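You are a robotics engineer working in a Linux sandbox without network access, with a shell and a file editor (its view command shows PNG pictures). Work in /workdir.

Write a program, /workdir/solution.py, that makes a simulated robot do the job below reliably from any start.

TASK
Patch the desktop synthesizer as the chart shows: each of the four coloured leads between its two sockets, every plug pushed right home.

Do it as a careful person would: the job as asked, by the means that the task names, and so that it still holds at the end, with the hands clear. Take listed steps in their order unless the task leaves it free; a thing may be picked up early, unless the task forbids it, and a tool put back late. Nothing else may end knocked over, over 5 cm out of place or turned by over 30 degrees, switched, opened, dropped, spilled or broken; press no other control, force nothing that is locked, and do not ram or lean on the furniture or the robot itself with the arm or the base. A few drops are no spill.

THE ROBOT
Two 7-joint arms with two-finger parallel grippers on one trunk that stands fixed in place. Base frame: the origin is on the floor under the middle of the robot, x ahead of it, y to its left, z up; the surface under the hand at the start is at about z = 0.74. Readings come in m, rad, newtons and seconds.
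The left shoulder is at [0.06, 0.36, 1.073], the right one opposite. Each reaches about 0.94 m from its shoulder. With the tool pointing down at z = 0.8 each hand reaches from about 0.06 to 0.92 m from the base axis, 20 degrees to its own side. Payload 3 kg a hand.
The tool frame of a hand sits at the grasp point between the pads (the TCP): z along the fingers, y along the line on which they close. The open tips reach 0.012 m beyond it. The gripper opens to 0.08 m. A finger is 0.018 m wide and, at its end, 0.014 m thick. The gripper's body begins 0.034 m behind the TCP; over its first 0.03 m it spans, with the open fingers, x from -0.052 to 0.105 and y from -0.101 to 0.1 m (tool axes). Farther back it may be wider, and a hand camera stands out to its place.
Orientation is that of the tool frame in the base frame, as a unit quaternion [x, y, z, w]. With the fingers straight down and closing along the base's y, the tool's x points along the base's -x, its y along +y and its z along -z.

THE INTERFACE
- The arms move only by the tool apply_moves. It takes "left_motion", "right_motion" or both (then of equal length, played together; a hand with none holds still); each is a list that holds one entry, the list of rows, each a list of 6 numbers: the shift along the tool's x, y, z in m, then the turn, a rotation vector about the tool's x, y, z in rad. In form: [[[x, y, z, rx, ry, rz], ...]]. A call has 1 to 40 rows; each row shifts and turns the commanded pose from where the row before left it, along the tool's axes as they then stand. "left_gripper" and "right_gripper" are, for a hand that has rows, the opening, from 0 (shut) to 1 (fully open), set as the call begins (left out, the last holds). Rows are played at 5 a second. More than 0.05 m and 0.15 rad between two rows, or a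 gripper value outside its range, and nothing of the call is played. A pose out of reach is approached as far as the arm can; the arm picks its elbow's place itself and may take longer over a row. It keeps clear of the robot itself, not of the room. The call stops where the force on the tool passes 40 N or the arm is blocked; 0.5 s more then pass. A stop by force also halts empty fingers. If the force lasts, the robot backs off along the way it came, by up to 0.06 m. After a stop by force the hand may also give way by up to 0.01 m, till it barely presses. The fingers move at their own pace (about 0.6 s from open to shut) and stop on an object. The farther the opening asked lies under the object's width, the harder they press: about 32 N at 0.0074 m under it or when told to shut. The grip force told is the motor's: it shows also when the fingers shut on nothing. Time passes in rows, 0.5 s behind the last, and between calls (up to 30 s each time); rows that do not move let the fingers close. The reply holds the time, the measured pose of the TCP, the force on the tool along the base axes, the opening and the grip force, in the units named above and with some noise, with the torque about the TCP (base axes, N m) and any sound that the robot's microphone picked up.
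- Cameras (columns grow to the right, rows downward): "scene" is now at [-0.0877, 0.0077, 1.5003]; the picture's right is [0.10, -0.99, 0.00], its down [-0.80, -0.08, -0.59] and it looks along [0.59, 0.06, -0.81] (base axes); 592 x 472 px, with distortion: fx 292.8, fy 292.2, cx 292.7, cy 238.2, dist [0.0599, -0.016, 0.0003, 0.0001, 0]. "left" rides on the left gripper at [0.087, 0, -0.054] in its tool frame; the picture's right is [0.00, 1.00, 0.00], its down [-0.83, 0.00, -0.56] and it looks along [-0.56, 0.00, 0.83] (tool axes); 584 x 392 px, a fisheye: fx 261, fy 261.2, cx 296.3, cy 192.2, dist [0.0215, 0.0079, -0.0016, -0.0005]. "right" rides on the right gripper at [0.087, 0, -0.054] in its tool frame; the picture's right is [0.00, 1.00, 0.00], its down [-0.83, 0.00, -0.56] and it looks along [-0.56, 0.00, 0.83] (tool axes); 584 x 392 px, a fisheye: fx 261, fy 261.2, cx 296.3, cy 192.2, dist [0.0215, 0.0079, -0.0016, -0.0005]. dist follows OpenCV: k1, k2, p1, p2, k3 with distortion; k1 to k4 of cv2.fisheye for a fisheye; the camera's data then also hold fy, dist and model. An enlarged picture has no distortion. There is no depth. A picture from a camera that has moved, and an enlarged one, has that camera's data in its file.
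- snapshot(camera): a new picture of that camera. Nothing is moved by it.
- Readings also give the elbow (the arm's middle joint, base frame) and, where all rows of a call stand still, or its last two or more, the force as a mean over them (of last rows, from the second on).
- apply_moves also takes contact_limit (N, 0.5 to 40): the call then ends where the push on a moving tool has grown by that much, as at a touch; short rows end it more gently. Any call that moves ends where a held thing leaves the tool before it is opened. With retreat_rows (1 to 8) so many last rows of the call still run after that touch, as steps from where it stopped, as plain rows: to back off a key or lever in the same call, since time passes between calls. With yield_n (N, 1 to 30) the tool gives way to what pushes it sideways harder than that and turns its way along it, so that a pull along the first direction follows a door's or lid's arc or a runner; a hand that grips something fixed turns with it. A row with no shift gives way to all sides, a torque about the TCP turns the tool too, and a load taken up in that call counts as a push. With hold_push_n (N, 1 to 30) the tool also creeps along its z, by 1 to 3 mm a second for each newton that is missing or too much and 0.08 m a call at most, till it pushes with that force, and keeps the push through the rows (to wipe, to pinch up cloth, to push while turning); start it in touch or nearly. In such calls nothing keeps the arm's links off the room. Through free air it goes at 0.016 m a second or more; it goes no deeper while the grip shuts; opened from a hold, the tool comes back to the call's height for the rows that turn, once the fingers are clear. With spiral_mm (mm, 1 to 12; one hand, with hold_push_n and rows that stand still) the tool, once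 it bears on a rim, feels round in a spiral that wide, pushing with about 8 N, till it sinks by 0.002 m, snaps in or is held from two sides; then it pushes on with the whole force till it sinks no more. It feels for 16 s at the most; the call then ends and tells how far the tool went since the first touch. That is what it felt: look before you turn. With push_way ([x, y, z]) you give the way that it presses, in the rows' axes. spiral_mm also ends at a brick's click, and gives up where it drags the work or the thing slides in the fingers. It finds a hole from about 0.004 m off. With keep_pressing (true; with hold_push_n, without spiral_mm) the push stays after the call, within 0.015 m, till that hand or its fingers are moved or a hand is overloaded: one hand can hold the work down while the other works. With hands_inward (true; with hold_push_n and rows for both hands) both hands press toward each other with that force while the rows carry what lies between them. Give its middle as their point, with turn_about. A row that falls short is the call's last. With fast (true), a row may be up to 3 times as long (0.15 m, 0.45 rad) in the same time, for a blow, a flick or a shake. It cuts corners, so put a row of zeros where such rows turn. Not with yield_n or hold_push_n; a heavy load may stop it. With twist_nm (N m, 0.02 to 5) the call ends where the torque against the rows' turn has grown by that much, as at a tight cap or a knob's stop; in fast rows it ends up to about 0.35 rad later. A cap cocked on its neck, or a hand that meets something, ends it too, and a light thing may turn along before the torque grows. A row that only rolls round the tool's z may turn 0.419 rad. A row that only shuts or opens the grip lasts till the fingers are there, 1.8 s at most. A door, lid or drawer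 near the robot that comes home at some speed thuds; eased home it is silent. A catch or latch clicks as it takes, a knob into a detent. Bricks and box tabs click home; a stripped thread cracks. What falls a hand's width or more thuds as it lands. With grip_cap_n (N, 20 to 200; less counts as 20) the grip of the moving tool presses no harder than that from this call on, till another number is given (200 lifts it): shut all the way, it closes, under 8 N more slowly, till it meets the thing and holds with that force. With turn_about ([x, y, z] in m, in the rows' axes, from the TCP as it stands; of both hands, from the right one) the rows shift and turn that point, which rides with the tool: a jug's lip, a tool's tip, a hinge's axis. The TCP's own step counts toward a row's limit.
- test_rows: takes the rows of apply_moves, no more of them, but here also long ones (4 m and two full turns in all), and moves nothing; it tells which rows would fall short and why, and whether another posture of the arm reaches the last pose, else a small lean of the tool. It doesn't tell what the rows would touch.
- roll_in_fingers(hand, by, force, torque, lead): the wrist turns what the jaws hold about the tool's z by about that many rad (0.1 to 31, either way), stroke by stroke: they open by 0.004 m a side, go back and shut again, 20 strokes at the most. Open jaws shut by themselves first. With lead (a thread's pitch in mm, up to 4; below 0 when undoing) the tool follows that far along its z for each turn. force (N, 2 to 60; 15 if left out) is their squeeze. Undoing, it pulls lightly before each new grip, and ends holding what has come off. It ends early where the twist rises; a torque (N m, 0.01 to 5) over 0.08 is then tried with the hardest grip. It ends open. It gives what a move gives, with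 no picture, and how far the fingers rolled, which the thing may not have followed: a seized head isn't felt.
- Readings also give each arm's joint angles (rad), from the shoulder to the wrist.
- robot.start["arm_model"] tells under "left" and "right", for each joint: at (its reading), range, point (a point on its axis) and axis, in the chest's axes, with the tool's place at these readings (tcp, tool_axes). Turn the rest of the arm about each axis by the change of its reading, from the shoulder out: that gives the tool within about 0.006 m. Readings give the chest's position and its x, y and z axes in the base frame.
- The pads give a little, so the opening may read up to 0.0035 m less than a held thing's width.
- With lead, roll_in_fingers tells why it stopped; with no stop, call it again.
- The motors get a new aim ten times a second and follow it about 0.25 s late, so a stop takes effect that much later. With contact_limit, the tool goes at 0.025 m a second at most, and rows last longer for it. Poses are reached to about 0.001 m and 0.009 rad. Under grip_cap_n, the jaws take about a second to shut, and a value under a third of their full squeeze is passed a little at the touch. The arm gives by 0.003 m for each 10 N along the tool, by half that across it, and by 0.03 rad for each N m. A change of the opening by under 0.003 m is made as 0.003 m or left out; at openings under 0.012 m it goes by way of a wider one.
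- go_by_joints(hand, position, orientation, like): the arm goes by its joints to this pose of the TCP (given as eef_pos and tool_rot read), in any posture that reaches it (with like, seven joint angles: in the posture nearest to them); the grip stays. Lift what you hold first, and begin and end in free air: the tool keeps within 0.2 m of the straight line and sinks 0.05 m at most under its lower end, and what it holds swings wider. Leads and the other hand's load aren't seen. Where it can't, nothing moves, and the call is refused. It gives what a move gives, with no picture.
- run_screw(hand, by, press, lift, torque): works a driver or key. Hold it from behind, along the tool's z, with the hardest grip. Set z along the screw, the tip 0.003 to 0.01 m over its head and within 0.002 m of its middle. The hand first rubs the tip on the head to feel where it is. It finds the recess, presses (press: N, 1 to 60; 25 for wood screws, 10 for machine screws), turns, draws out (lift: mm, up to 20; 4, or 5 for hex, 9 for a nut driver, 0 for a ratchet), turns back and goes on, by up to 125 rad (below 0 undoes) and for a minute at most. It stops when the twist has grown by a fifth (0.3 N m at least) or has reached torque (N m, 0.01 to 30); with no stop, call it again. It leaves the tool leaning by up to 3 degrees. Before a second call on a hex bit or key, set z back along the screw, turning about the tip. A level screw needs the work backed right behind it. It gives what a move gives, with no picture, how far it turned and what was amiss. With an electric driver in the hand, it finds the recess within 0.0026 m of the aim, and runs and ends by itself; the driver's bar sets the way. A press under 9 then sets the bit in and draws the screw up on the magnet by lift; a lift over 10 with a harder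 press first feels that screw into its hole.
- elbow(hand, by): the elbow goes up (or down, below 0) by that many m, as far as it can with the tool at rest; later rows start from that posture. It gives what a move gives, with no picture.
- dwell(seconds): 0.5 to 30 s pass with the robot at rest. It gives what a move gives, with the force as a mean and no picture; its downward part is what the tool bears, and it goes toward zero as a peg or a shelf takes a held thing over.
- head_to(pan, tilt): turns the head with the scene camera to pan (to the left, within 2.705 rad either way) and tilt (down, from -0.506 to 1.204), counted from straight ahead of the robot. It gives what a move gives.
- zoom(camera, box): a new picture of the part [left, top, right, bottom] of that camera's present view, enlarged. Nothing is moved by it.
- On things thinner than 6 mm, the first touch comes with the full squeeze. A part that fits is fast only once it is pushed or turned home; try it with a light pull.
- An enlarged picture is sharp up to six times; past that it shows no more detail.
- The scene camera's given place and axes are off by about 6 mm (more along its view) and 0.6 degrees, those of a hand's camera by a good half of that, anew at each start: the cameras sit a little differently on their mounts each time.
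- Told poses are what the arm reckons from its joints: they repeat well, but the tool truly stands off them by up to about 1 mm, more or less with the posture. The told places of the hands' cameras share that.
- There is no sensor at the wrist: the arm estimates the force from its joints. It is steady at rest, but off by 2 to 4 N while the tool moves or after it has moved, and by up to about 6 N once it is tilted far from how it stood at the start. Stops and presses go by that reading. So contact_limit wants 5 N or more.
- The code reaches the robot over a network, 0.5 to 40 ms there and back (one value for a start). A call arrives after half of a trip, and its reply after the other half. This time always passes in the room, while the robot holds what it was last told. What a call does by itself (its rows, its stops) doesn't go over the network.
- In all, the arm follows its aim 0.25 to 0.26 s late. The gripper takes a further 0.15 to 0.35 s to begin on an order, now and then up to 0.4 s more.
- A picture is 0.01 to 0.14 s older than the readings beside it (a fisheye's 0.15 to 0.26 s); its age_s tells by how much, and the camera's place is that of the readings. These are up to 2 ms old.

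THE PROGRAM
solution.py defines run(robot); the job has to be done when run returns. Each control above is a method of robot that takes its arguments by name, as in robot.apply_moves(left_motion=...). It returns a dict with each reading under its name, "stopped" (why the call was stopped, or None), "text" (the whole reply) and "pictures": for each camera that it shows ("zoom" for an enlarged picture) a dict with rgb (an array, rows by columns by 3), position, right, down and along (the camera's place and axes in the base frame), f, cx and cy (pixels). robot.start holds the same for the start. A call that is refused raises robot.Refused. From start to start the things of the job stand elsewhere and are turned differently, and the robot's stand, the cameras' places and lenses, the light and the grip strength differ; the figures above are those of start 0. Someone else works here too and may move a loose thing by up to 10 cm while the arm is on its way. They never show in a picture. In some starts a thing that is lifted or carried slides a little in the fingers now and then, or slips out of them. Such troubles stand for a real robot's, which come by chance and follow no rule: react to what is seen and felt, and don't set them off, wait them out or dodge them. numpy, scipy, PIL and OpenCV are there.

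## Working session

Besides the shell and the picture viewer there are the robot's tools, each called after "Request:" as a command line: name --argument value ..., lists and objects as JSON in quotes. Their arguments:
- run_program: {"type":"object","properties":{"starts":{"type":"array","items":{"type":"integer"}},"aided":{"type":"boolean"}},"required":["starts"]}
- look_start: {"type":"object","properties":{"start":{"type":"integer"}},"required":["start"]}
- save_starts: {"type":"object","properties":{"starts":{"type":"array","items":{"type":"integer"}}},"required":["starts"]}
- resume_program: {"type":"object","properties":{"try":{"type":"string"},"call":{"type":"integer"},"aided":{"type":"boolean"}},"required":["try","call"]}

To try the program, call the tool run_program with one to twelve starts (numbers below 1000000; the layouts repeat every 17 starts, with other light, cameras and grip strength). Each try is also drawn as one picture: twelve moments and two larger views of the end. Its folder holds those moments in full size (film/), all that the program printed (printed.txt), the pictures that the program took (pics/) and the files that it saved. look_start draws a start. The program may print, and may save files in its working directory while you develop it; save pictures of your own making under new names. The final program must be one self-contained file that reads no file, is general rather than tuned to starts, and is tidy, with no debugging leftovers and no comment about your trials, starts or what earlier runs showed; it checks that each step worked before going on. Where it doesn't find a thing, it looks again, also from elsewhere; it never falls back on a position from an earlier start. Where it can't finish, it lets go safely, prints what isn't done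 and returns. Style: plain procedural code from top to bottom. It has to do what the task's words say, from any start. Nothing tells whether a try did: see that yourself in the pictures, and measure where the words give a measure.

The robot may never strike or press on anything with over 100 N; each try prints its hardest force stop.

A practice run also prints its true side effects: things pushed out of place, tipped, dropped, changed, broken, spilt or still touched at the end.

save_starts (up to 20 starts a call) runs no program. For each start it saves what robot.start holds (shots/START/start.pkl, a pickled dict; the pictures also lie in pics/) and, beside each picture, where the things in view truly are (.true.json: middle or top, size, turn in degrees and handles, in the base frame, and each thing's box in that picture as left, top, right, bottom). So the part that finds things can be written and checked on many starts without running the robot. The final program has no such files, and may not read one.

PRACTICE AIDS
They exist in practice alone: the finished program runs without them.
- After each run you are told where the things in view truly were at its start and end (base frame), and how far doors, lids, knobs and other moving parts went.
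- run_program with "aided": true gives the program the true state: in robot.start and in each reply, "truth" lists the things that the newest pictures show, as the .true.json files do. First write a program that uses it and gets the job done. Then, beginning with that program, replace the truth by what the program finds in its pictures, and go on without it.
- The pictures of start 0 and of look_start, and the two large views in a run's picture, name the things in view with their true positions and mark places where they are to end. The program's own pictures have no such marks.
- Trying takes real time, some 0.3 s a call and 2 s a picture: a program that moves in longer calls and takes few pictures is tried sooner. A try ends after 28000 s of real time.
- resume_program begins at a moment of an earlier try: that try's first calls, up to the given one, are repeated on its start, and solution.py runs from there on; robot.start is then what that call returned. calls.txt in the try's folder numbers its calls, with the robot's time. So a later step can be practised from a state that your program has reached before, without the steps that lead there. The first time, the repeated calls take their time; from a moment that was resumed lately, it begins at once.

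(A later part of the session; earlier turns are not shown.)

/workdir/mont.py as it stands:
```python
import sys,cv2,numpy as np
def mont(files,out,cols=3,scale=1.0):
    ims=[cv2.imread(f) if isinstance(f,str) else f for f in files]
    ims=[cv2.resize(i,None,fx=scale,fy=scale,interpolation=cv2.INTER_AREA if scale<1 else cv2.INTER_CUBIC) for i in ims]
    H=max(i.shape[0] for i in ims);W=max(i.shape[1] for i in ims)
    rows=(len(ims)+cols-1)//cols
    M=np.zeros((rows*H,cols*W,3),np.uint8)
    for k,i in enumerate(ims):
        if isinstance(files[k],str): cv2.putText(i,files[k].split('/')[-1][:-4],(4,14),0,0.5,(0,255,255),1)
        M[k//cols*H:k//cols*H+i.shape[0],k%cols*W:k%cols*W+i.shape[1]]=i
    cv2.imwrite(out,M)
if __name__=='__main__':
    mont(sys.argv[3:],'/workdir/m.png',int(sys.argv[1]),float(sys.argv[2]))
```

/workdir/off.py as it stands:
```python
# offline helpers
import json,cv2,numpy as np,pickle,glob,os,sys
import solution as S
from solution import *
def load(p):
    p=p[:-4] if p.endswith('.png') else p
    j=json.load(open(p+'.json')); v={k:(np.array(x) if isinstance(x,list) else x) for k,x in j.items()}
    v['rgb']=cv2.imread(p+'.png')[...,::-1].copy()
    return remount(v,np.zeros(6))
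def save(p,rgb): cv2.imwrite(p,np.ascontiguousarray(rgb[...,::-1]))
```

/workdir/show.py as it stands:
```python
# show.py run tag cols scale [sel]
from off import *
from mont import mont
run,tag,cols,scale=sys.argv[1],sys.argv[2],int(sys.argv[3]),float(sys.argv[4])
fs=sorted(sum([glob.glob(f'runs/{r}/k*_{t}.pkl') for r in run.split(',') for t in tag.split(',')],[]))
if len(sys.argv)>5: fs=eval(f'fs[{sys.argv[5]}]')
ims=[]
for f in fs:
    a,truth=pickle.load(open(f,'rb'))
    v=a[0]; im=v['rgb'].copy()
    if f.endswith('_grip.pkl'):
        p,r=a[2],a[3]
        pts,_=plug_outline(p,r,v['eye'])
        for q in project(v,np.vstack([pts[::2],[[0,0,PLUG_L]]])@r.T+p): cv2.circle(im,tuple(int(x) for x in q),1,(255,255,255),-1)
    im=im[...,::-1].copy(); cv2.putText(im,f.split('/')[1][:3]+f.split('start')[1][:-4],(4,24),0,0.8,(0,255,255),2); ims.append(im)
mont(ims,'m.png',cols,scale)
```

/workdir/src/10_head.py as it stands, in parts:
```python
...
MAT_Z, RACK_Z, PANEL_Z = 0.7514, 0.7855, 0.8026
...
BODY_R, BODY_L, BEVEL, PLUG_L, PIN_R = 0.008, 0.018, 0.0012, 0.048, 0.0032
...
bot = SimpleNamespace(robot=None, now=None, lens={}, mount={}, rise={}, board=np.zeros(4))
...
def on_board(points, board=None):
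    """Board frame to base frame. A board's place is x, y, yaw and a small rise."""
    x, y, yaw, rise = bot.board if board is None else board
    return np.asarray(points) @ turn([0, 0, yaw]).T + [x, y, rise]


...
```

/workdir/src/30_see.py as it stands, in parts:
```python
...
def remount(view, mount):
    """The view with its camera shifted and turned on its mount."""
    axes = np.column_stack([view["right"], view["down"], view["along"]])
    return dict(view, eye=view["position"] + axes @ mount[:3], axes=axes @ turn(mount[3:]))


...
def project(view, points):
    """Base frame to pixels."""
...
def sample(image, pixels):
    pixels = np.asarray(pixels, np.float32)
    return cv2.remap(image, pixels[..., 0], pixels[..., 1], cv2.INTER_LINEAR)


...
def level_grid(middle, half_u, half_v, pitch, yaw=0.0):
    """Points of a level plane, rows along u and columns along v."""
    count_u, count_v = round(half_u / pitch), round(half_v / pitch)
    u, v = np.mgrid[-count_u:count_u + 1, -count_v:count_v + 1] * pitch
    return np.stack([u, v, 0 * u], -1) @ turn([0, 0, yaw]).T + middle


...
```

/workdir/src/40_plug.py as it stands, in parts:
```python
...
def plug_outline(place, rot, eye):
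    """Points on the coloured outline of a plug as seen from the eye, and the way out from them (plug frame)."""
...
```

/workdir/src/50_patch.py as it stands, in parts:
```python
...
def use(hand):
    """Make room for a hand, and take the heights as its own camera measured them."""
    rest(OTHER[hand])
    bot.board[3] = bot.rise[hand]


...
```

```bash
cd /workdir/runs; for s in 1 2 3; do echo == $s; grep -v "match_panel\|fit_board None" 018_start$s/log.txt | sed 's/array//g' | cut -c1-130; done; tail -1 018_start4/log.txt
```

```text
== 1
[25] fit_board left [10, 10, 8, 10, 9] [ 3.576 -0.006  7.102 -0.168 -0.081  1.099  2.64  -0.749  3.747 -7.575] 0.31
[41] fit_board right [10, 10, 8, 10, 10] [ -3.998   3.841  -4.101   1.516  -0.099  -0.876 -17.88   -0.573  -0.528   2.735] 0.551
[48] standing red [-2.111  0.012 18.   ] -0.004 0.972
[48] plan red OSC OUT ('left', 0.0, -0.004, -0.004)
[54] truth [([-14.628,  -0.138,  24.506])]
[54] grip [0.271 0.349 0.113] [-0.     0.005  0.009] 0.763
[57] truth [([-13.827,  -0.242,  23.808])]
[57] grip [-0.264  0.52   0.043] [ 0.    -0.005 -0.146] 0.573
[61] entered True [-0.105 -0.056 40.202] [-0.5, -1.0, 2.4]
[62] pushed True [-0.904 -0.157 17.6  ] [-2.7, -1.8, 28.2]
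[65] standing red [-0.419  0.291 18.   ] -0.097 0.925
[71] standing yellow [ 0.167  1.707 18.   ] -0.002 1.0
[71] plan yellow ENV OUT ('left', 0.0, -0.002, -0.005)
[76] standing yellow [-1.61   1.378 18.   ] -0.025 1.0
[82] truth [([-14.049,  -0.176,  25.003])]
[82] grip [0.911 0.17  0.183] [-0.001  0.01   0.019] 0.568
[86] truth [([-13.251,  -0.451,  24.807])]
[86] grip [1.084 0.661 0.165] [-0.002  0.006  0.038] 0.521
[90] entered True [ 0.037 -0.251 41.492] [-0.6, -0.3, 2.0]
[91] pushed True [ 0.041 -0.345 17.989] [-6.6, 2.7, 27.6]
[94] standing yellow [-0.357  0.251 18.   ] -0.127 1.0
[100] standing blue [ 0.27  0.8  18.  ] -0.004 0.802
[100] plan blue FILTER OUT ('left', 0.0, -0.004, -0.005)
[106] truth [([-13.744,  -0.244,  23.204])]
[106] grip [-0.544  0.062 -0.007] [-0.    -0.003 -0.   ] 0.4
[109] truth [([-14.401,  -0.351,  24.133])]
[109] grip [-0.453  0.267  0.003] [ 0.    -0.005 -0.15 ] 0.292
[113] entered True [-0.296 -0.023 41.298] [0.3, -1.4, 0.8]
[114] pushed True [-0.894 -0.318 17.51 ] [-3.3, -0.6, 28.7]
[117] standing blue [-0.44   0.093 18.   ] -0.103 0.943
[123] standing green [ 0.338  1.529 18.   ] 0.017 0.787
[123] plan green LFO OUT ('right', 0.175, 0.017, -0.005)
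[130] truth [([-11.551,  -1.164,  26.095])]
[130] grip [0.761 0.115 0.106] [-0.001  0.001  0.018] 0.174
[133] truth [([-11.612,  -0.59 ,  26.115])]
[133] grip [0.435 0.362 0.032] [-0.002 -0.004  0.091] 0.368
[139] entered True [-0.127 -0.614 39.804] [-0.2, 0.3, 1.0]
[140] pushed True [-0.122 -0.699 15.92 ] [-3.5, -3.0, 27.9]
[143] standing green [-0.935  0.387 18.   ] -0.114 0.652
[149] standing red [-0.999 -0.689 18.   ] -0.132 0.945
[149] plan red FILTER IN ('left', 0.0, -0.132, -0.005)
[155] truth [([-13.31 ,  -0.236,  23.832])]
[155] grip [0.104 0.483 0.063] [-0.002 -0.001 -0.018] 0.719
[158] truth [([-13.565,   0.223,  24.231])]
[158] grip [0.893 0.33  0.174] [-0.     0.01  -0.005] 0.653
[164] entered True [ 0.209  0.187 40.899] [-0.4, -2.1, 1.3]
[165] pushed True [-0.191  0.189 18.099] [-1.7, -0.3, 30.4]
[168] standing red [-0.042  0.54  18.   ] 0.015 0.981
[174] standing yellow [ 1.48   1.692 18.   ] 0.354 1.0
[174] plan yellow CUTOFF IN ('right', 0.087, 0.354, -0.005)
[182] truth [([-11.942,  -1.476,  26.515])]
[182] grip [0.52  0.356 0.126] [-0.001  0.009  0.041] 0.516
[185] truth [([-11.195,  -0.088,  25.603])]
[185] grip [0.001 0.712 0.05 ] [-0.004 -0.001 -0.096] 0.312
[189] entered True [-0.334 -0.361 40.498] [0.9, -1.1, 0.4]
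[190] pushed True [-0.328 -0.367 15.914] [0.4, -1.0, 28.5]
[193] standing yellow [-0.134  0.749 18.   ] -0.073 0.933
[199] standing blue [-0.584 -1.034 18.   ] -0.775 0.559
[199] plan blue AMP IN ('left', 0.0, -0.775, -0.004)
[205] truth [([-12.37 ,   0.007,  24.632])]
[205] grip [0.633 0.129 0.129] [-0.     0.003 -0.01 ] 0.594
[208] truth [([-12.115,  -1.114,  25.062])]
[208] grip [0.61  0.58  0.082] [-0.002  0.002  0.015] 0.292
[214] entered True [ 0.448 -0.635 40.294] [0.9, 0.3, 1.4]
[215] pushed True [-0.23  -0.238 17.113] [-1.5, 0.3, 28.7]
[218] standing blue [-0.677  0.109 18.   ] -0.09 0.642
[224] standing green [ 1.01   2.115 18.   ] 0.626 0.673
[224] plan green PITCH IN ('left', 0.0, 0.626, -0.004)
[228] standing green [-0.279  2.395 18.   ] 0.599 0.775
[234] truth [([-9.933, -1.737, 24.344])]
[234] grip [ 0.675 -0.25   0.081] [0.001 0.003 0.012] 0.189
[237] truth [([-10.565,  -1.356,  24.515])]
[237] grip [1.148 0.027 0.13 ] [-0.     0.003  0.107] 0.167
[243] entered False [ 0.027  0.238 48.407] [0.4, -1.6, -0.3]
[244] spiral [ 4.73  -3.359 42.111]  allow a turn about the tool's z of: [4.363, -2.269]
the left tool went since the first touch: [0.0043, -0.0032, -0.0064]
chest position: [-0.0002, 0.0001, 1.0729]
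chest axes: [[1.0, 0.0, 0.0002], [0.0, 1.0, 0.0], [-0.0002, 0.0, 1.0]]
head pan, tilt: [0.002, 0.7]
stops so far: 1, the hardest at 40 N
[245] pushed False [14.349 -2.863 31.748] [0.1, 2.2, 29.0]
[246] pushed False [14.355 -2.658 31.66 ] [1.1, 2.1, 27.3]
[249] standing green [-0.6   -0.675 18.   ] 1.068 0.33
[252] real time 669.649
== 2
[25] fit_board left [10, 10, 9, 10, 9] [-4.842 -1.98   9.042 -0.144 -0.949 -2.321 -6.688  6.579 -1.985  0.193] 0.579
[41] fit_board right [10, 10, 8, 10, 10] [ 2.538  2.909  5.901  0.724  1.688  3.684 -0.72   2.212 -1.492  1.359] 0.37
[48] standing red [-0.362  0.118 18.   ] -0.002 0.944
[48] plan red OSC OUT ('left', 0.087, -0.002, -0.01)
[54] truth [([-12.138,  -0.371,  24.332])]
[54] grip [ 0.268 -0.142  0.099] [ 0.001 -0.001 -0.048] 0.674
[57] truth [([-12.488,   0.579,  24.11 ])]
[57] grip [-0.24  -0.023  0.018] [ 0.002 -0.006 -0.116] 0.565
[63] entered True [-0.321  0.587 41.999] [-0.3, 2.7, -1.3]
[64] pushed True [-0.508  0.968 16.71 ] [-2.6, 2.3, 30.1]
[67] standing red [-0.214  0.585 18.   ] -0.009 0.922
[73] standing yellow [-4.4    2.469 18.   ] -0.002 1.0
[73] plan yellow ENV OUT ('right', 0.0, -0.002, -0.002)
[79] truth [([-12.472,   0.532,  25.802])]
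[79] grip [0.382 0.201 0.118] [0.    0.006 0.013] 0.798
[82] truth [([-12.668,  -0.075,  25.25 ])]
[82] grip [0.301 0.345 0.124] [-0.     0.009  0.021] 0.768
[88] entered True [-0.163  0.456 40.303] [1.5, -0.6, 4.8]
[89] pushed True [-0.446  0.546 16.188] [-1.9, -0.5, 28.6]
[92] standing yellow [-0.197  0.638 18.   ] 0.121 0.991
[98] standing blue [-0.192 -0.215 18.   ] -0.005 0.944
[98] plan blue FILTER OUT ('left', 0.349, -0.005, -0.097)
[104] truth [([-12.15 ,   0.155,  23.228])]
[104] grip [-0.983  0.015 -0.159] [ 0.001 -0.002 -0.   ] 0.345
[107] truth [([-11.973,   1.404,  24.252])]
[107] grip [0.557 0.18  0.138] [ 0.002  0.    -0.   ] 0.318
[111] entered True [ 0.135 -0.014 40.888] [1.7, 3.9, -0.3]
[112] pushed True [-0.679  0.687 15.834] [0.3, 2.2, -0.7]
[115] standing blue [-0.277  0.635 18.   ] -0.121 0.916
[121] standing green [-3.924  2.114 18.   ] 0.008 0.817
[121] plan green LFO OUT ('right', 0.0, 0.008, -0.002)
[127] truth [([-12.542,  -0.596,  24.824])]
[127] grip [0.553 0.322 0.088] [-0.     0.003 -0.012] 0.49
[130] truth [([-11.646,  -0.174,  25.424])]
[130] grip [0.679 0.535 0.146] [-0.002  0.005 -0.018] 0.398
[134] entered True [ 0.319  0.143 40.899] [-0.3, -1.0, 1.9]
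[135] pushed True [ 0.519 -0.058 17.197] [-0.2, 0.0, 22.4]
[138] standing green [-0.069  0.162 18.   ] -0.05 1.0
[144] standing red [ 0.677 -1.134 18.   ] -0.116 0.926
[144] plan red FILTER IN ('left', 0.0, -0.116, -0.009)
[150] truth [([-11.487,  -0.172,  24.432])]
[150] grip [0.58  0.098 0.116] [ 0.     0.001 -0.024] 0.753
[153] truth [([-11.846,  -0.477,  24.753])]
[153] grip [ 0.359 -0.209  0.107] [ 0.002  0.004 -0.014] 0.68
[159] entered True [ 0.116 -0.032 41.299] [2.1, 1.0, -1.1]
[160] pushed True [-0.469  0.374 16.801] [1.2, 2.6, 31.0]
[163] standing red [-0.527  0.485 18.   ] -0.059 0.835
[169] standing yellow [-2.062  2.045 18.   ] 0.398 0.964
[169] plan yellow CUTOFF IN ('right', 0.0, 0.398, -0.003)
[174] TROUBLE the plug slipped out of the fingers
[182] standing blue [ 1.625  0.1   18.   ] -0.817 0.58
[182] plan blue AMP IN ('left', 0.349, -0.817, -0.003)
[188] truth [([-11.201,   0.249,  24.557])]
[188] grip [0.112 0.495 0.121] [-0.006  0.002  0.   ] 0.381
[191] truth [([-10.541,   0.56 ,  24.732])]
[191] grip [-0.221  0.152 -0.003] [ 0.002 -0.001 -0.   ] 0.369
[195] entered True [ 0.148 -0.1   41.09 ] [1.1, -0.3, -2.1]
[196] pushed True [-0.535  0.757 17.142] [-0.4, 3.2, 29.1]
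[199] standing blue [ 1.988  0.302 18.   ] 3.128 0.686
[205] standing green [-2.949  2.547 18.   ] 0.552 0.732
[205] plan green PITCH IN ('right', 0.0, 0.552, -0.0)
[211] truth [([-11.3  ,   0.353,  25.27 ])]
[211] grip [ 0.601 -0.265  0.101] [0.    0.006 0.03 ] 0.439
[214] truth [([-11.464,   0.268,  25.598])]
[214] grip [0.205 0.064 0.063] [-0.     0.     0.109] 0.35
[219] entered True [ 0.47   0.709 39.802] [0.8, -0.5, 1.9]
[220] pushed True [ 0.376  0.314 15.799] [-3.2, -3.7, 30.7]
[223] standing green [-0.414  0.432 18.   ] 0.08 0.826
[226] real time 525.814
== 3
[25] fit_board left [10, 10, 9, 10, 10] [-2.839  0.958 10.091 -0.284  0.561 -1.733 -4.182 -2.727  0.076  0.396] 0.384
[41] fit_board right [10, 10, 8, 10, 10] [-0.861  0.284 10.332  0.91  -0.754  1.729 -4.196  9.557  3.669  0.072] 0.344
[48] standing red [-0.439  0.042 18.   ] -0.001 0.935
[48] plan red OSC OUT ('left', 0.0, -0.001, -0.005)
[55] truth [([-11.86 ,  -0.694,  25.518])]
[55] grip [ 0.422 -0.093  0.105] [0.001 0.001 0.003] 0.562
[58] truth [([-11.661,  -2.194,  24.418])]
[58] grip [ 0.035 -0.441  0.021] [ 0.003 -0.002 -0.035] 0.604
[63] entered True [ 0.087  0.084 40.304] [-1.2, 1.0, 3.4]
[64] pushed True [-0.613  0.383 18.003] [-2.6, 0.4, 28.6]
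[67] standing red [ 0.018  0.245 18.   ] -0.164 1.0
[73] standing yellow [-2.611  0.915 18.   ] -0.003 0.963
[73] plan yellow ENV OUT ('right', 0.175, -0.003, 0.085)
[79] truth [([-13.683,  -0.655,  24.879])]
[79] grip [-0.053  0.288  0.036] [-0.001 -0.003 -0.029] 0.506
[82] truth [([-12.489,   0.084,  25.164])]
[82] grip [-0.105  0.318  0.015] [-0.002 -0.002  0.102] 0.455
[86] entered True [-0.162  0.364 41.09 ] [0.3, -1.6, 0.1]
[87] pushed True [-0.754 -0.43  17.518] [-1.8, -2.0, 28.9]
[90] standing yellow [-0.684  0.288 18.   ] 0.166 0.903
[96] standing blue [-0.19  -0.236 18.   ] -0.001 0.981
[96] plan blue FILTER OUT ('left', 0.0, -0.001, -0.004)
[100] TROUBLE the plug slipped out of the fingers
[108] standing green [-0.884  0.124 18.   ] -0.002 0.972
[108] plan green LFO OUT ('right', 0.087, -0.002, -0.004)
[115] truth [([-12.733,  -0.573,  25.309])]
[115] grip [0.627 0.127 0.129] [-0.     0.001 -0.016] 0.473
[118] truth [([-12.984,  -1.148,  25.736])]
[118] grip [0.473 0.009 0.099] [ 0.    -0.001  0.122] 0.404
[124] entered True [ 0.141  0.14  40.101] [-0.2, -0.3, -0.3]
[125] pushed True [-0.648  0.141 18.009] [-1.0, -2.0, 28.0]
[128] standing green [-0.73  0.46 18.  ] 0.035 1.0
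[134] standing red [ 0.248 -0.932 18.   ] -0.08 0.888
[134] plan red FILTER IN ('left', 0.0, -0.08, -0.004)
[140] truth [([-12.292,   1.015,  23.916])]
[140] grip [-0.191 -0.065  0.028] [ 0.    -0.001 -0.078] 0.557
[143] truth [([-11.137,  -0.055,  24.46 ])]
[143] grip [0.251 0.064 0.059] [ 0.     0.001 -0.   ] 0.443
[149] entered True [-0.254 -0.365 40.601] [0.4, -0.4, -0.5]
[150] pushed True [-0.946  0.438 17.812] [-5.6, 3.1, 29.6]
[153] standing red [-0.106  0.178 18.   ] -0.046 0.934
[159] standing yellow [-1.4    1.883 18.   ] 0.423 0.938
[159] plan yellow CUTOFF IN ('right', 0.0, 0.423, -0.002)
[166] truth [([-11.955,  -0.551,  25.51 ])]
[166] grip [0.699 0.133 0.107] [-0.001  0.001  0.042] 0.697
[169] truth [([-11.891,  -0.939,  26.338])]
[169] grip [0.803 0.338 0.12 ] [-0.001  0.004 -0.   ] 0.49
[173] entered True [-0.289  0.545 41.401] [0.9, -0.7, 0.3]
[174] pushed True [-0.273  0.155 17.696] [0.2, -0.5, 28.7]
[177] standing yellow [-0.095  0.377 18.   ] -0.073 0.841
[183] standing blue [ 0.197 -0.012 18.   ] 0.347 0.664
[183] plan blue AMP IN ('left', 0.0, 0.347, -0.003)
[185] TROUBLE something is in the way of the fingers
[193] standing green [-0.267  1.277 18.   ] 0.6 0.884
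[193] plan green PITCH IN ('right', 0.349, 0.6, -0.003)
[200] truth [([-7.213,  2.322, 29.312])]
[200] grip [0.712 0.302 0.147] [-0.009  0.001  0.   ] 0.235
[203] truth [([-8.271,  1.178, 29.315])]
[203] grip [0.327 0.113 0.126] [-0.003 -0.     0.   ] 0.271
[209] entered False [-0.281 -0.186 49.203] [0.4, -0.9, -0.4]
[210] spiral [ 0.619 -3.725 38.907] 879, -0.134, 1.132]
right joints allow a turn about the tool's z of: [1.571, -4.712]
the right tool went since the first touch: [0.0009, -0.0039, -0.0103]
chest position: [-0.0, 0.0, 1.0731]
chest axes: [[1.0, 0.0, 0.0001], [0.0, 1.0, 0.0001], [-0.0001, -0.0001, 1.0]]
head pan, tilt: [-0.002, 0.702]
[211] pushed False [ 3.717 -3.422 34.138] [3.5, -2.1, 28.7]
[212] pushed False [ 3.716 -3.526 34.042] [3.2, -2.0, 28.9]
[215] standing green [ 1.738  2.205 18.   ] -0.395 0.167
[218] real time 533.563
[241] real time 581.269
```

```bash
cd /workdir/runs; c() { sed -n "$2p" $1/trace.txt | sed "s/q=\[[^]]*\]//; s/'push_way[^]]*\]//" | cut -c1-330; echo; }; c 018_start2 170,175; c 018_start3 97,101; c 018_start3 194,210; c 018_start1 229,244; grep -h "passed its limit" 018*/trace.txt | sed "s/q=\[[^]]*\]//; s/'push_way[^]]*\]//" | cut -c1-230; cd ..; python3 show.py 018_start1,018_start3 grip,socket,seated,hole 5 0.6 "0:0" 2>/dev/null; cat > t.py <<'E'
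from off import *
from mont import mont
ims=[]
for f in ['018_start1/k228_hole','018_start1/k234_grip','018_start1/k237_grip','018_start1/k249_seated','018_start3/k193_hole','018_start3/k200_grip','018_start3/k203_grip','018_start3/k215_seated','018_start3/k183_hole','018_start2/k169_hole','018_start2/k199_seated','018_start1/k252_top']:
    a,t=pickle.load(open('runs/'+f+'.pkl','rb')); v=a[0]; im=v['rgb'].copy()
    if 'grip' in f:
        p,r=a[2],a[3]; pts,_=plug_outline(p,r,v['eye'])
        for q in project(v,np.vstack([pts[::2],[[0,0,PLUG_L]]])@r.T+p): cv2.circle(im,tuple(int(x) for x in q),1,(255,255,255),-1)
    im=im[...,::-1].copy(); cv2.putText(im,f,(4,24),0,0.8,(0,255,255),2); ims.append(im)
mont(ims,'m.png',4,0.75)
E
python3 t.py
```

```text
170 right n=7 {'right_gripper': 0.42500000000000004} -> t=236.0 [0.6093, -0.3286, 0.8298] F=[2.6, -0.4, 1.9] T=[0.02, 0.21, -0.23] gap=0.0334   
171 right n=4 {'contact_limit': 10} -> t=237.5 [0.61, -0.3278, 0.8042] F=[3.2, 0.3, 2.4] T=[0.12, 0.25, 0.06] gap=0.0334   
172 right n=1 {'contact_limit': 10} -> t=238.2 [0.6091, -0.3285, 0.8049] F=[4.3, 0.1, 2.1] T=[0.0, 0.44, 0.09] gap=0.0334   
173 right n=4 {'right_gripper': 0.0} -> t=240.0 [0.609, -0.3285, 0.8048] F=[3.1, 0.6, 2.5] T=[-0.13, 0.33, 0.07] gap=0.0149   
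174 right n=6 {} -> t=241.2 [0.6091, -0.3287, 0.8532] F=[0.4, 0.8, 2.4] T=[-0.05, -0.06, 0.01] gap=0.0   stopped in row 4 (right hand): the held thing left the tool; the commanded pose is now the measured one
175 left n=4 {'left_gripper': 0.5} -> t=243.5 [0.5023, 0.4504, 1.0495] F=[-1.2, -0.2, -1.5] T=[-0.04, -0.18, -0.3] gap=0.0399   

97 left n=4 {'left_gripper': 0.42500000000000004} -> t=136.6 [0.6213, 0.4342, 0.829] F=[-0.5, 0.4, 0.2] T=[0.01, -0.29, 0.15] gap=0.0337   
98 left n=4 {'contact_limit': 10} -> t=138.2 [0.6202, 0.4344, 0.8031] F=[-0.9, 0.2, 0.8] T=[-0.06, -0.39, 0.33] gap=0.0337   
99 left n=4 {'left_gripper': 0.0} -> t=139.9 [0.6202, 0.4344, 0.8031] F=[-0.6, 0.6, 1.2] T=[-0.1, -0.36, 0.34] gap=0.0143   
100 left n=6 {} -> t=141.3 [0.6197, 0.434, 0.8677] F=[-0.7, -0.6, -1.3] T=[0.13, -0.11, 0.12] gap=0.0   stopped in row 5 (left hand): the held thing left the tool; the commanded pose is now the measured one
101 left n=4 {'left_gripper': 0.5} -> t=143.2 [0.6199, 0.4341, 0.8677] F=[-0.2, 0.4, 0.9] T=[-0.04, -0.16, 0.04] gap=0.04   

194 right n=9 {'right_gripper': 0.42500000000000004} -> t=278.6 [0.6162, -0.2556, 0.8296] F=[-0.3, -0.8, 0.8] T=[0.07, -0.12, 0.11] gap=0.0337   
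195 right n=4 {'contact_limit': 10} -> t=280.1 [0.6152, -0.2562, 0.8042] F=[0.4, -0.4, 0.1] T=[0.04, 0.02, 0.04] gap=0.0337   
196 right n=1 {'contact_limit': 10} -> t=280.9 [0.6162, -0.2562, 0.8043] F=[0.0, -0.6, 0.3] T=[-0.05, -0.07, -0.01] gap=0.0337   
197 right n=4 {'right_gripper': 0.0} -> t=282.6 [0.6162, -0.2562, 0.8043] F=[0.4, -0.5, 0.6] T=[-0.13, -0.03, 0.01] gap=0.0145   
198 right n=6 {} -> t=284.4 [0.6156, -0.2572, 0.8822] F=[0.8, -0.8, 0.0] T=[0.08, 0.05, -0.04] gap=0.015   
199 dwell
200 zoom
201 right n=25 {} -> t=291.2 [0.7166, 0.1607, 0.8852] F=[0.3, -2.3, -0.5] T=[0.26, -0.03, 0.04] gap=0.0145   
202 dwell
203 zoom
204 dwell
205 snapshot
206 right n=3 {} -> t=295.0 [0.7151, 0.1614, 0.8559] F=[0.6, -1.6, -0.3] T=[0.08, 0.07, -0.03] gap=0.0145   
207 right n=1 {} -> t=295.7 [0.7161, 0.1602, 0.8553] F=[0.4, -1.4, -0.3] T=[0.1, 0.08, -0.03] gap=0.0145   
208 right n=1 {} -> t=296.5 [0.7149, 0.1605, 0.8553] F=[0.6, -1.9, 0.2] T=[0.2, 0.11, 0.04] gap=0.0145   
209 right n=6 {'contact_limit': 7} -> t=298.1 [0.715, 0.1605, 0.8526] F=[0.4, -0.9, -0.4] T=[0.06, -0.02, 0.07] gap=0.0145   stopped in row 6 (right hand): the force on the tool changed by as much as was asked; the commanded pose now l
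210 right n=10 {'hold_push_n': 12, , 'spiral_mm': 5} -> t=315.3 [0.7159, 0.1569, 0.8423] F=[4.7, -1.8, 7.0] T=[0.09, 0.18, 0.07] gap=0.0147   

229 left n=15 {'left_gripper': 0.42500000000000004} -> t=326.3 [0.6075, -0.1945, 0.829] F=[0.5, -0.5, 1.4] T=[0.02, -0.06, 0.01] gap=0.0339   
230 left n=4 {'contact_limit': 10} -> t=327.8 [0.6064, -0.1952, 0.8037] F=[-0.4, -0.9, -0.6] T=[0.17, -0.14, 0.03] gap=0.0339   
231 left n=4 {'left_gripper': 0.0} -> t=329.6 [0.6064, -0.1962, 0.804] F=[0.1, -3.4, -0.3] T=[0.08, -0.16, 0.1] gap=0.0147   
232 left n=6 {} -> t=331.3 [0.607, -0.1952, 0.882] F=[0.9, -2.4, -0.2] T=[0.22, 0.04, 0.08] gap=0.0147   
233 dwell
234 zoom
235 left n=25 {} -> t=337.9 [0.7043, 0.2194, 0.8812] F=[1.2, -3.0, 1.1] T=[0.12, 0.02, 0.1] gap=0.0147   
236 dwell
237 zoom
238 dwell
239 snapshot
240 left n=3 {} -> t=341.4 [0.7068, 0.2196, 0.8553] F=[-0.4, -2.3, 0.6] T=[0.17, -0.18, 0.16] gap=0.0147   
241 left n=1 {} -> t=342.1 [0.7066, 0.2195, 0.8554] F=[-0.2, -2.1, 1.0] T=[0.17, -0.1, 0.03] gap=0.0147   
242 left n=1 {} -> t=342.9 [0.7059, 0.2197, 0.8536] F=[2.1, -1.7, 1.0] T=[0.02, 0.14, 0.17] gap=0.0147   
243 left n=5 {'contact_limit': 7} -> t=344.5 [0.7061, 0.2197, 0.8515] F=[0.4, -1.6, -0.3] T=[0.23, 0.01, 0.1] gap=0.0144   stopped in row 5 (left hand): the force on the tool changed by as much as was asked; the commanded pose now li
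244 left n=10 {'hold_push_n': 12, , 'spiral_mm': 5} -> t=361.6 [0.7108, 0.2161, 0.8452] F=[2.4, 3.5, 9.2] T=[0.15, 0.21, -0.03] gap=0.0147   

141 right n=8 {'right_gripper': 0.42500000000000004} -> t=195.7 [0.7753, 0.0255, 0.8171] F=[0.6, -0.7, 1.3] T=[-0.3, 0.05, 0.25] gap=0.031   stopped in row 3 (right hand): the force on the tool passed its limit at 40 N (the readin
112 left n=14 {'hold_push_n': 30, , 'yield_n': 3} -> t=153.1 [0.7773, -0.0916, 0.8177] F=[0.3, 2.2, -0.7] T=[-0.16, 0.07, 0.08] gap=0.0149  ['heard: snap'] stopped in row 12 (left hand): the force on the tool passed its limit at 4
161 left n=8 {'left_gripper': 0.42500000000000004} -> t=221.9 [0.7061, -0.0624, 0.8162] F=[0.5, 1.1, 0.9] T=[-0.01, -0.08, 0.18] gap=0.0294   stopped in row 3 (left hand): the force on the tool passed its limit at 40 N (the readin
197 left n=8 {'left_gripper': 0.42500000000000004} -> t=277.2 [0.705, -0.1726, 0.818] F=[-1.3, 1.9, 0.1] T=[0.04, -0.21, -0.02] gap=0.0225   stopped in row 3 (left hand): the force on the tool passed its limit at 42 N (the reading
113 left n=8 {'left_gripper': 0.42500000000000004} -> t=151.8 [0.782, 0.0724, 0.8157] F=[1.1, -0.3, 3.1] T=[0.1, 0.29, 0.21] gap=0.0343   stopped in row 3 (left hand): the force on the tool passed its limit at 40 N (the readings a
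```

View /workdir/m.png

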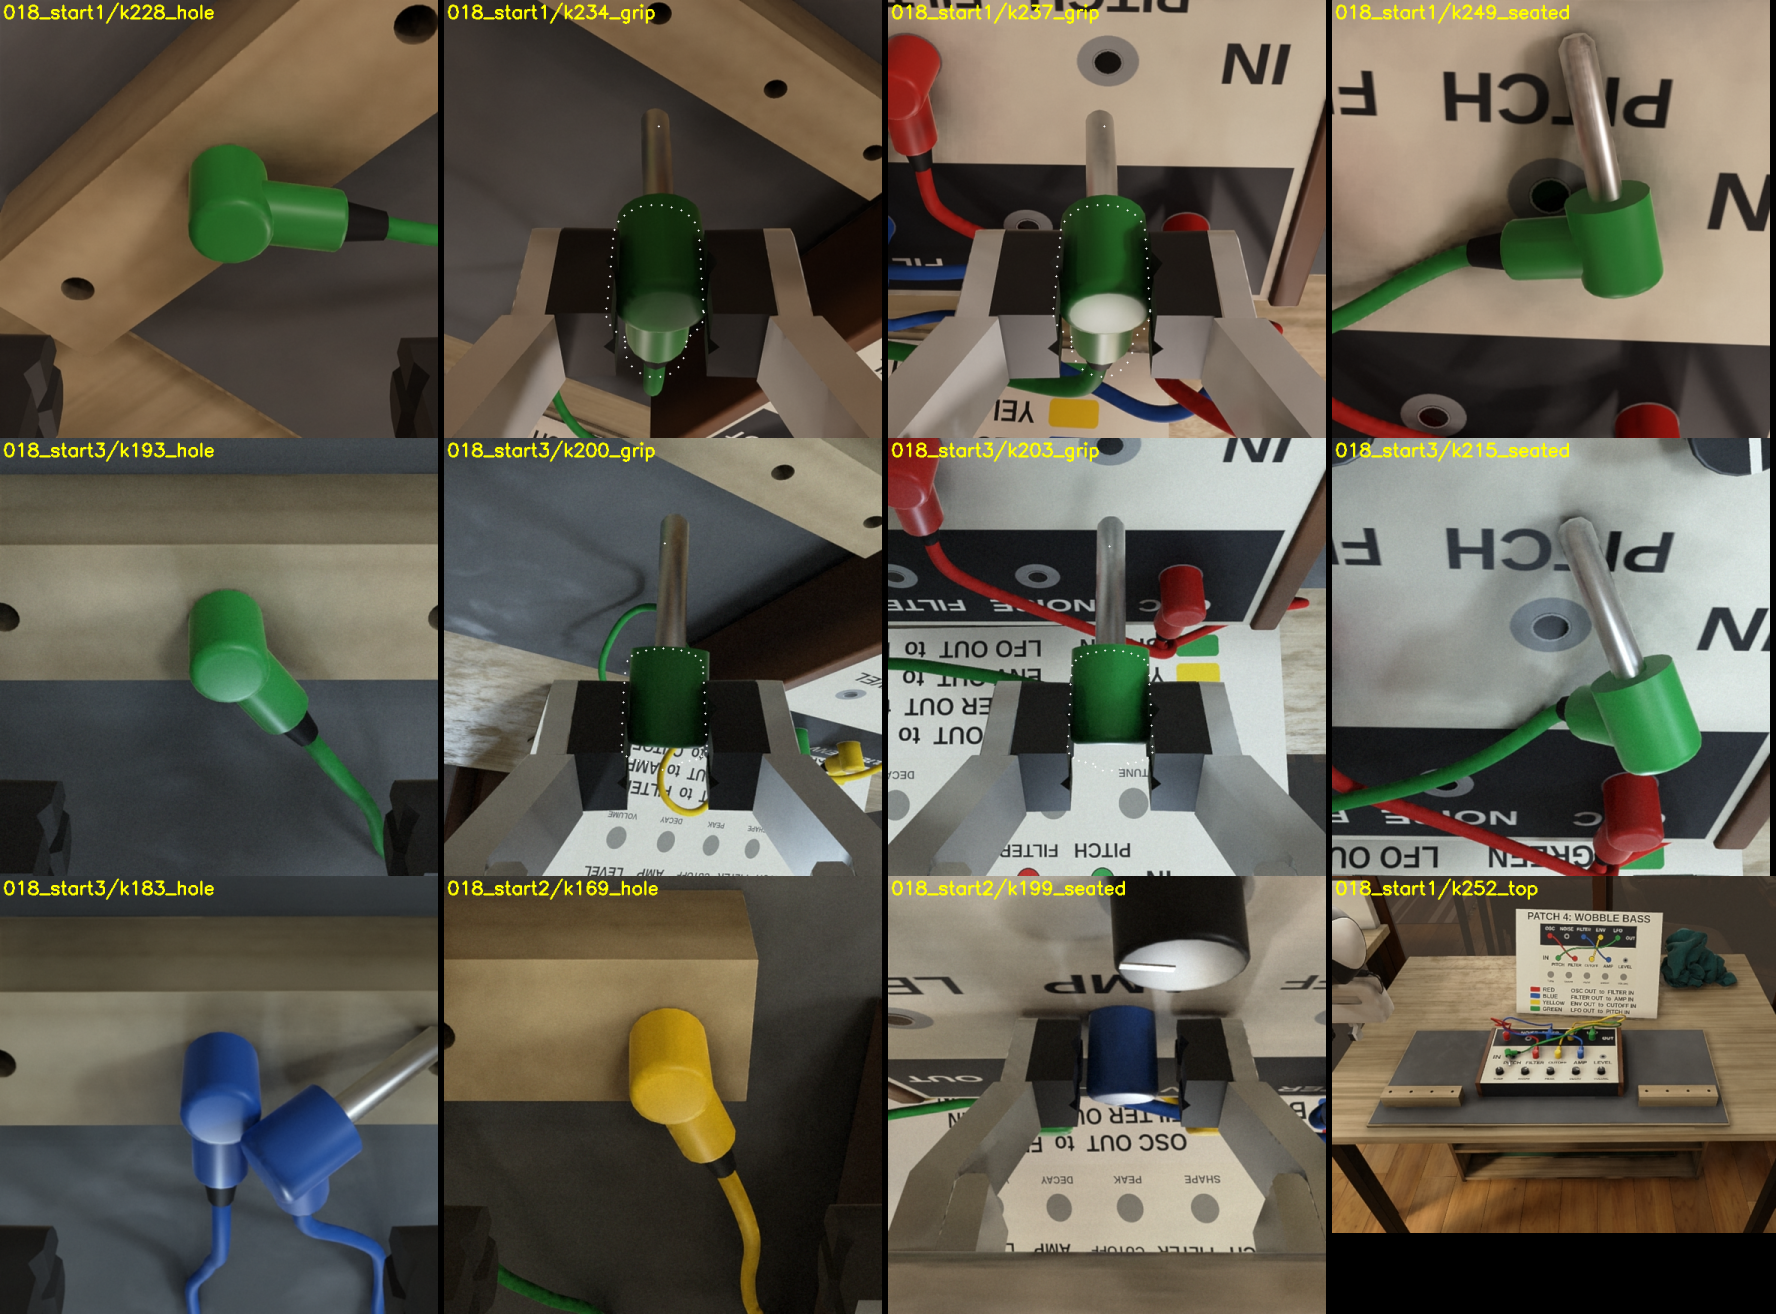

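```bash
cd /workdir/runs; ls 018_start2; sed -n '172,176p' 018_start2/calls.txt | cut -c1-600; cd ..; cat > t.py <<'E'
from off import *
from mont import mont
ims=[]
for f in ['018_start2/k179_top','018_start3/k105_top']:
    f=sorted(glob.glob('runs/'+f[:11]+'k*_top.pkl'),key=lambda g:abs(int(g.split('/k')[1][:3])-int(f[12:15])))[0]
    a,t=pickle.load(open(f,'rb')); v=a[0]; im=v['rgb'].copy()
    print([x for x in t if 'plug' in x['name'] and x['tilt']>5])
    ims.append(im[...,::-1].copy())
mont(ims,'m.png',2,1.5)
E
python3 t.py; cat runs/018_start4/log.txt | grep "truth\|entered\|pushed" | sed 's/array//g' | cut -c1-100
```

```text
calls.txt
film
film.png
k048_hole.pkl
k054_grip.pkl
k057_grip.pkl
k059_socket.pkl
k067_seated.pkl
k070_top.pkl
k073_hole.pkl
k079_grip.pkl
k082_grip.pkl
k084_socket.pkl
k092_seated.pkl
k095_top.pkl
k098_hole.pkl
k104_grip.pkl
k107_grip.pkl
k109_socket.pkl
k115_seated.pkl
k118_top.pkl
k121_hole.pkl
k127_grip.pkl
k130_grip.pkl
k132_socket.pkl
k138_seated.pkl
k141_top.pkl
k144_hole.pkl
k150_grip.pkl
k153_grip.pkl
k155_socket.pkl
k163_seated.pkl
k166_top.pkl
k169_hole.pkl
k179_top.pkl
k182_hole.pkl
k188_grip.pkl
k191_grip.pkl
k193_socket.pkl
k199_seated.pkl
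k202_top.pkl
k205_hole.pkl
k211_grip.pkl
k214_grip.pkl
k216_socket.pkl
k223_seated.pkl
k226_top.pkl
log.txt
pics
printed.txt
solution.py
state.pkl
trace.txt
172 238.2 s apply_moves
173 240.0 s apply_moves
174 241.2 s apply_moves
175 243.5 s apply_moves
176 245.2 s apply_moves
[{'name': 'yellow angled plug', 'centre': [0.62, -0.322, 0.793], 'size': [0.016, 0.039, 0.048], 'yaw': -63.0, 'tilt': 7, 'foot_top_z': [0.767, 0.819]}]
[{'name': 'blue angled plug', 'centre': [0.631, 0.415, 0.794], 'size': [0.016, 0.039, 0.048], 'yaw': -111.0, 'tilt': 60, 'foot_top_z': [0.769, 0.82]}]
[54] truth [([-14.092,  -1.122,  24.705])]
[57] truth [([-13.266,   0.045,  25.113])]
[63] entered True [-0.283  0.011 40.998] [-0.9, 1.4, -0.5]
[64] pushed True [-0.17 -1.18 18.  ] [-4.1, 1.8, 29.5]
[79] truth [([-11.205,  -0.075,  26.551])]
[82] truth [([-11.009,  -0.224,  24.951])]
[88] entered True [ 0.099  0.03  41.798] [0.2, -0.6, 1.7]
[89] pushed True [-0.904 -0.39  16.957] [-2.1, -2.6, 28.5]
[104] truth [([-12.44 ,   0.02 ,  23.735])]
[107] truth [([-13.009,  -0.448,  23.219])]
[111] entered True [-0.043 -0.204 41.401] [-0.1, -0.2, 0.1]
[112] pushed True [-0.027 -0.808 17.707] [-1.7, 0.2, 28.9]
[127] truth [([-11.224,  -0.554,  24.73 ])]
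[130] truth [([-10.976,  -0.37 ,  25.241])]
[136] entered True [ 0.227 -0.454 41.802] [-3.3, -1.2, 0.9]
[137] pushed True [ 0.038  0.033 16.1  ] [-2.1, -1.3, 28.7]
[153] truth [([-13.242,  -0.491,  24.106])]
[156] truth [([-13.015,  -0.629,  24.43 ])]
[162] entered True [-0.343 -0.059 41.198] [-0.5, -1.7, -0.2]
[163] pushed True [-0.238 -0.462 18.191] [-2.1, 0.0, 28.8]
[178] truth [([-10.659,  -0.756,  25.331])]
[181] truth [([-10.88 ,  -0.438,  25.061])]
[187] entered True [-0.178  0.151 40.401] [0.5, 0.1, 0.8]
[188] pushed True [-0.577  0.053 16.805] [-2.8, -0.8, 29.6]
[203] truth [([-12.157,   0.587,  23.542])]
[206] truth [([-12.87 ,  -0.812,  23.645])]
[210] entered True [-0.71  -0.739 40.401] [-1.1, 0.1, -0.9]
[211] pushed True [-0.108 -0.841 18.   ] [-4.0, 1.8, 29.6]
[226] truth [([-11.25 ,  -0.753,  24.426])]
[229] truth [([-10.546,  -0.116,  24.992])]
[234] entered True [ 0.203  0.132 40.201] [0.7, 0.8, 2.7]
[235] pushed True [ 0.006  0.015 16.647] [-3.3, -2.8, 29.2]
```

View /workdir/m.png

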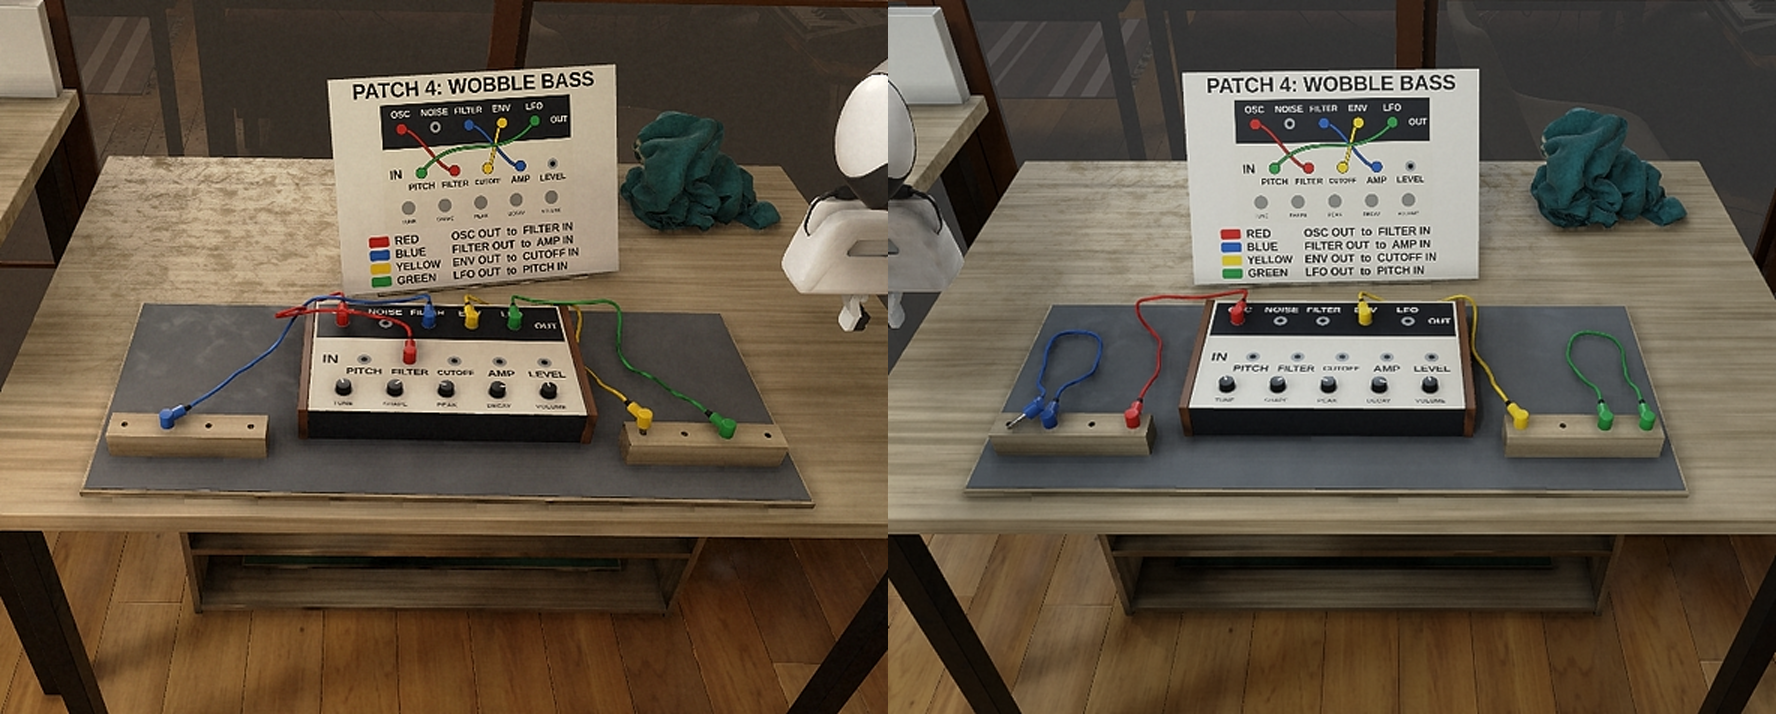

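```bash
cd /workdir; cat > t.py <<'E'
from off import *
def states(folder):
    f=open(folder+'/state.pkl','rb'); out={}
    try:
        while True: n,s=pickle.load(f); out[n]=s
    except EOFError: return out
hsv=lambda c: cv2.cvtColor(np.float32(c).reshape(1,1,3),cv2.COLOR_RGB2HSV).ravel()
for r in sorted(glob.glob('runs/018_start*')):
    st=states(r); vars(bot).update(st[42])
    for cam in ('left','right'):
        out=[]
        for f in sorted(glob.glob(f'{r}/pics/0[1-4]*_{cam}.png'))[:5]:
            v=remount(load(f),bot.mount[cam])
            def col(P):
                px=project(v,on_board(P)); ok=(px>5).all(-1)&(px<[580,388]).all(-1)
                return np.median(sample(v['rgb'],px)[ok],axis=0)
            out.append((col(level_grid([0.012,0,PANEL_Z],0.006,0.12,0.004)),col(level_grid([-0.14,0,MAT_Z],0.02,0.19,0.004))))
        print(r[-1],cam,' '.join(f'{p[0]/p[1]:.2f},{p[2]/p[1]:.2f},{p[1]:.0f}|{m[0]/m[1]:.2f},{m[2]/m[1]:.2f},{m[1]:.0f}' for p,m in out))
E
python3 t.py 2>/dev/null; cat >> off.py <<'E'
def states(folder):
    f=open(folder+'/state.pkl','rb'); out={}
    try:
        while True: n,s=pickle.load(f); out[n]=s
    except EOFError: return out
def kept(f): return pickle.load(open(f,'rb'))
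E
```

```text
1 left 1.12,0.86,164|1.10,0.95,61 1.13,0.85,165|1.10,0.93,58 1.09,0.87,205|1.09,0.95,74 1.14,0.86,175|1.08,0.95,76 1.14,0.86,170|1.10,0.94,71
1 right 1.05,0.90,213|1.06,0.97,86 1.08,0.88,198|1.05,0.96,81 1.05,0.89,185|1.05,0.96,74 1.05,0.89,196|1.05,0.96,81 1.11,0.86,176|1.06,0.97,87
2 left 1.05,0.89,175|1.01,0.97,73 1.06,0.88,157|1.00,0.99,73 1.04,0.89,195|1.01,0.99,81 1.07,0.88,153|1.01,0.99,71 1.07,0.87,150|1.03,0.99,73
2 right 1.07,0.82,192|1.03,0.92,87 1.09,0.82,159|1.04,0.92,76 1.07,0.82,191|1.04,0.92,83 1.09,0.81,171|1.02,0.92,85 1.10,0.77,143|1.02,0.92,85
3 left 0.97,0.96,183|0.91,1.04,68 0.97,0.95,166|0.90,1.05,59 0.97,0.95,188|0.93,1.06,68 0.97,0.94,173|0.91,1.04,79 0.98,0.94,166|0.92,1.05,77
3 right 0.96,0.98,210|0.91,1.08,90 0.96,0.97,196|0.91,1.07,86 0.96,0.98,190|0.91,1.08,79 0.96,0.97,182|0.90,1.08,78 0.96,0.97,179|0.90,1.06,93
4 left 1.09,0.82,150|1.03,0.88,60 1.10,0.80,140|1.06,0.88,50 1.08,0.82,182|1.03,0.90,68 1.10,0.81,145|1.04,0.90,70 1.10,0.79,126|1.05,0.89,61
4 right 1.09,0.83,149|1.04,0.89,57 1.11,0.82,142|1.05,0.91,58 1.09,0.83,175|1.06,0.91,69 1.10,0.82,151|1.05,0.91,65 1.11,0.79,114|1.05,0.90,58
```

```bash
cd /workdir; cat > t.py <<'E'
from off import *
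import matplotlib; matplotlib.use('Agg'); import matplotlib.pyplot as plt
allp=[]
for r in sorted(glob.glob('runs/018_start*')):
    st=states(r); vars(bot).update(st[42]); G={}
    for cam in ('left','right'):
        f=sorted(glob.glob(f'{r}/pics/0[1-4]*_{cam}.png'))[0]
        v=remount(load(f),bot.mount[cam])
        p=np.median(sample(v['rgb'],project(v,on_board(level_grid([0.012,0,PANEL_Z],0.006,0.12,0.004)))).reshape(-1,3),axis=0)
        G[cam]=np.array([1.05,1,0.91])*p[1]/p
    for f in sorted(glob.glob(f'{r}/pics/*_left.png')+glob.glob(f'{r}/pics/*_right.png')+glob.glob(f'{r}/pics/*_zoom.png')):
        n=int(f.split('/')[-1][:3])
        if n<45: continue
        tr=[l for l in open(r+'/trace.txt') if int(l.split()[0])<n and l.split()[1] in('left','right')]
        v=load(f)
        if v['position'][2]>1.3 or 'zoom' not in f or v['along'][2]>-0.7: continue
        cam=tr[-1].split()[1]
        h=cv2.cvtColor(np.float32(cv2.GaussianBlur(v['rgb'],(0,0),1)[:430:3,::3]*G[cam]),cv2.COLOR_RGB2HSV).reshape(-1,3)
        allp.append(h[h[:,2]>25])
a=np.vstack(allp); a[:,0]=(a[:,0]+40)%360-40
plt.figure(figsize=(16,7)); H,xe,ye=np.histogram2d(a[:,0],a[:,1],[300,100],[[-40,260],[0,1]])
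plt.imshow(np.log10(H.T+1),origin='lower',extent=[-40,260,0,1],aspect='auto',cmap='turbo'); plt.xticks(range(-40,260,10)); plt.grid(alpha=.3); plt.savefig('m.png',bbox_inches='tight')
E
python3 t.py
```

```text
Traceback (most recent call last):
  File "/workdir/t.py", line 2, in <module>
    import matplotlib; matplotlib.use('Agg'); import matplotlib.pyplot as plt
    ^^^^^^^^^^^^^^^^^
ModuleNotFoundError: No module named 'matplotlib'
```

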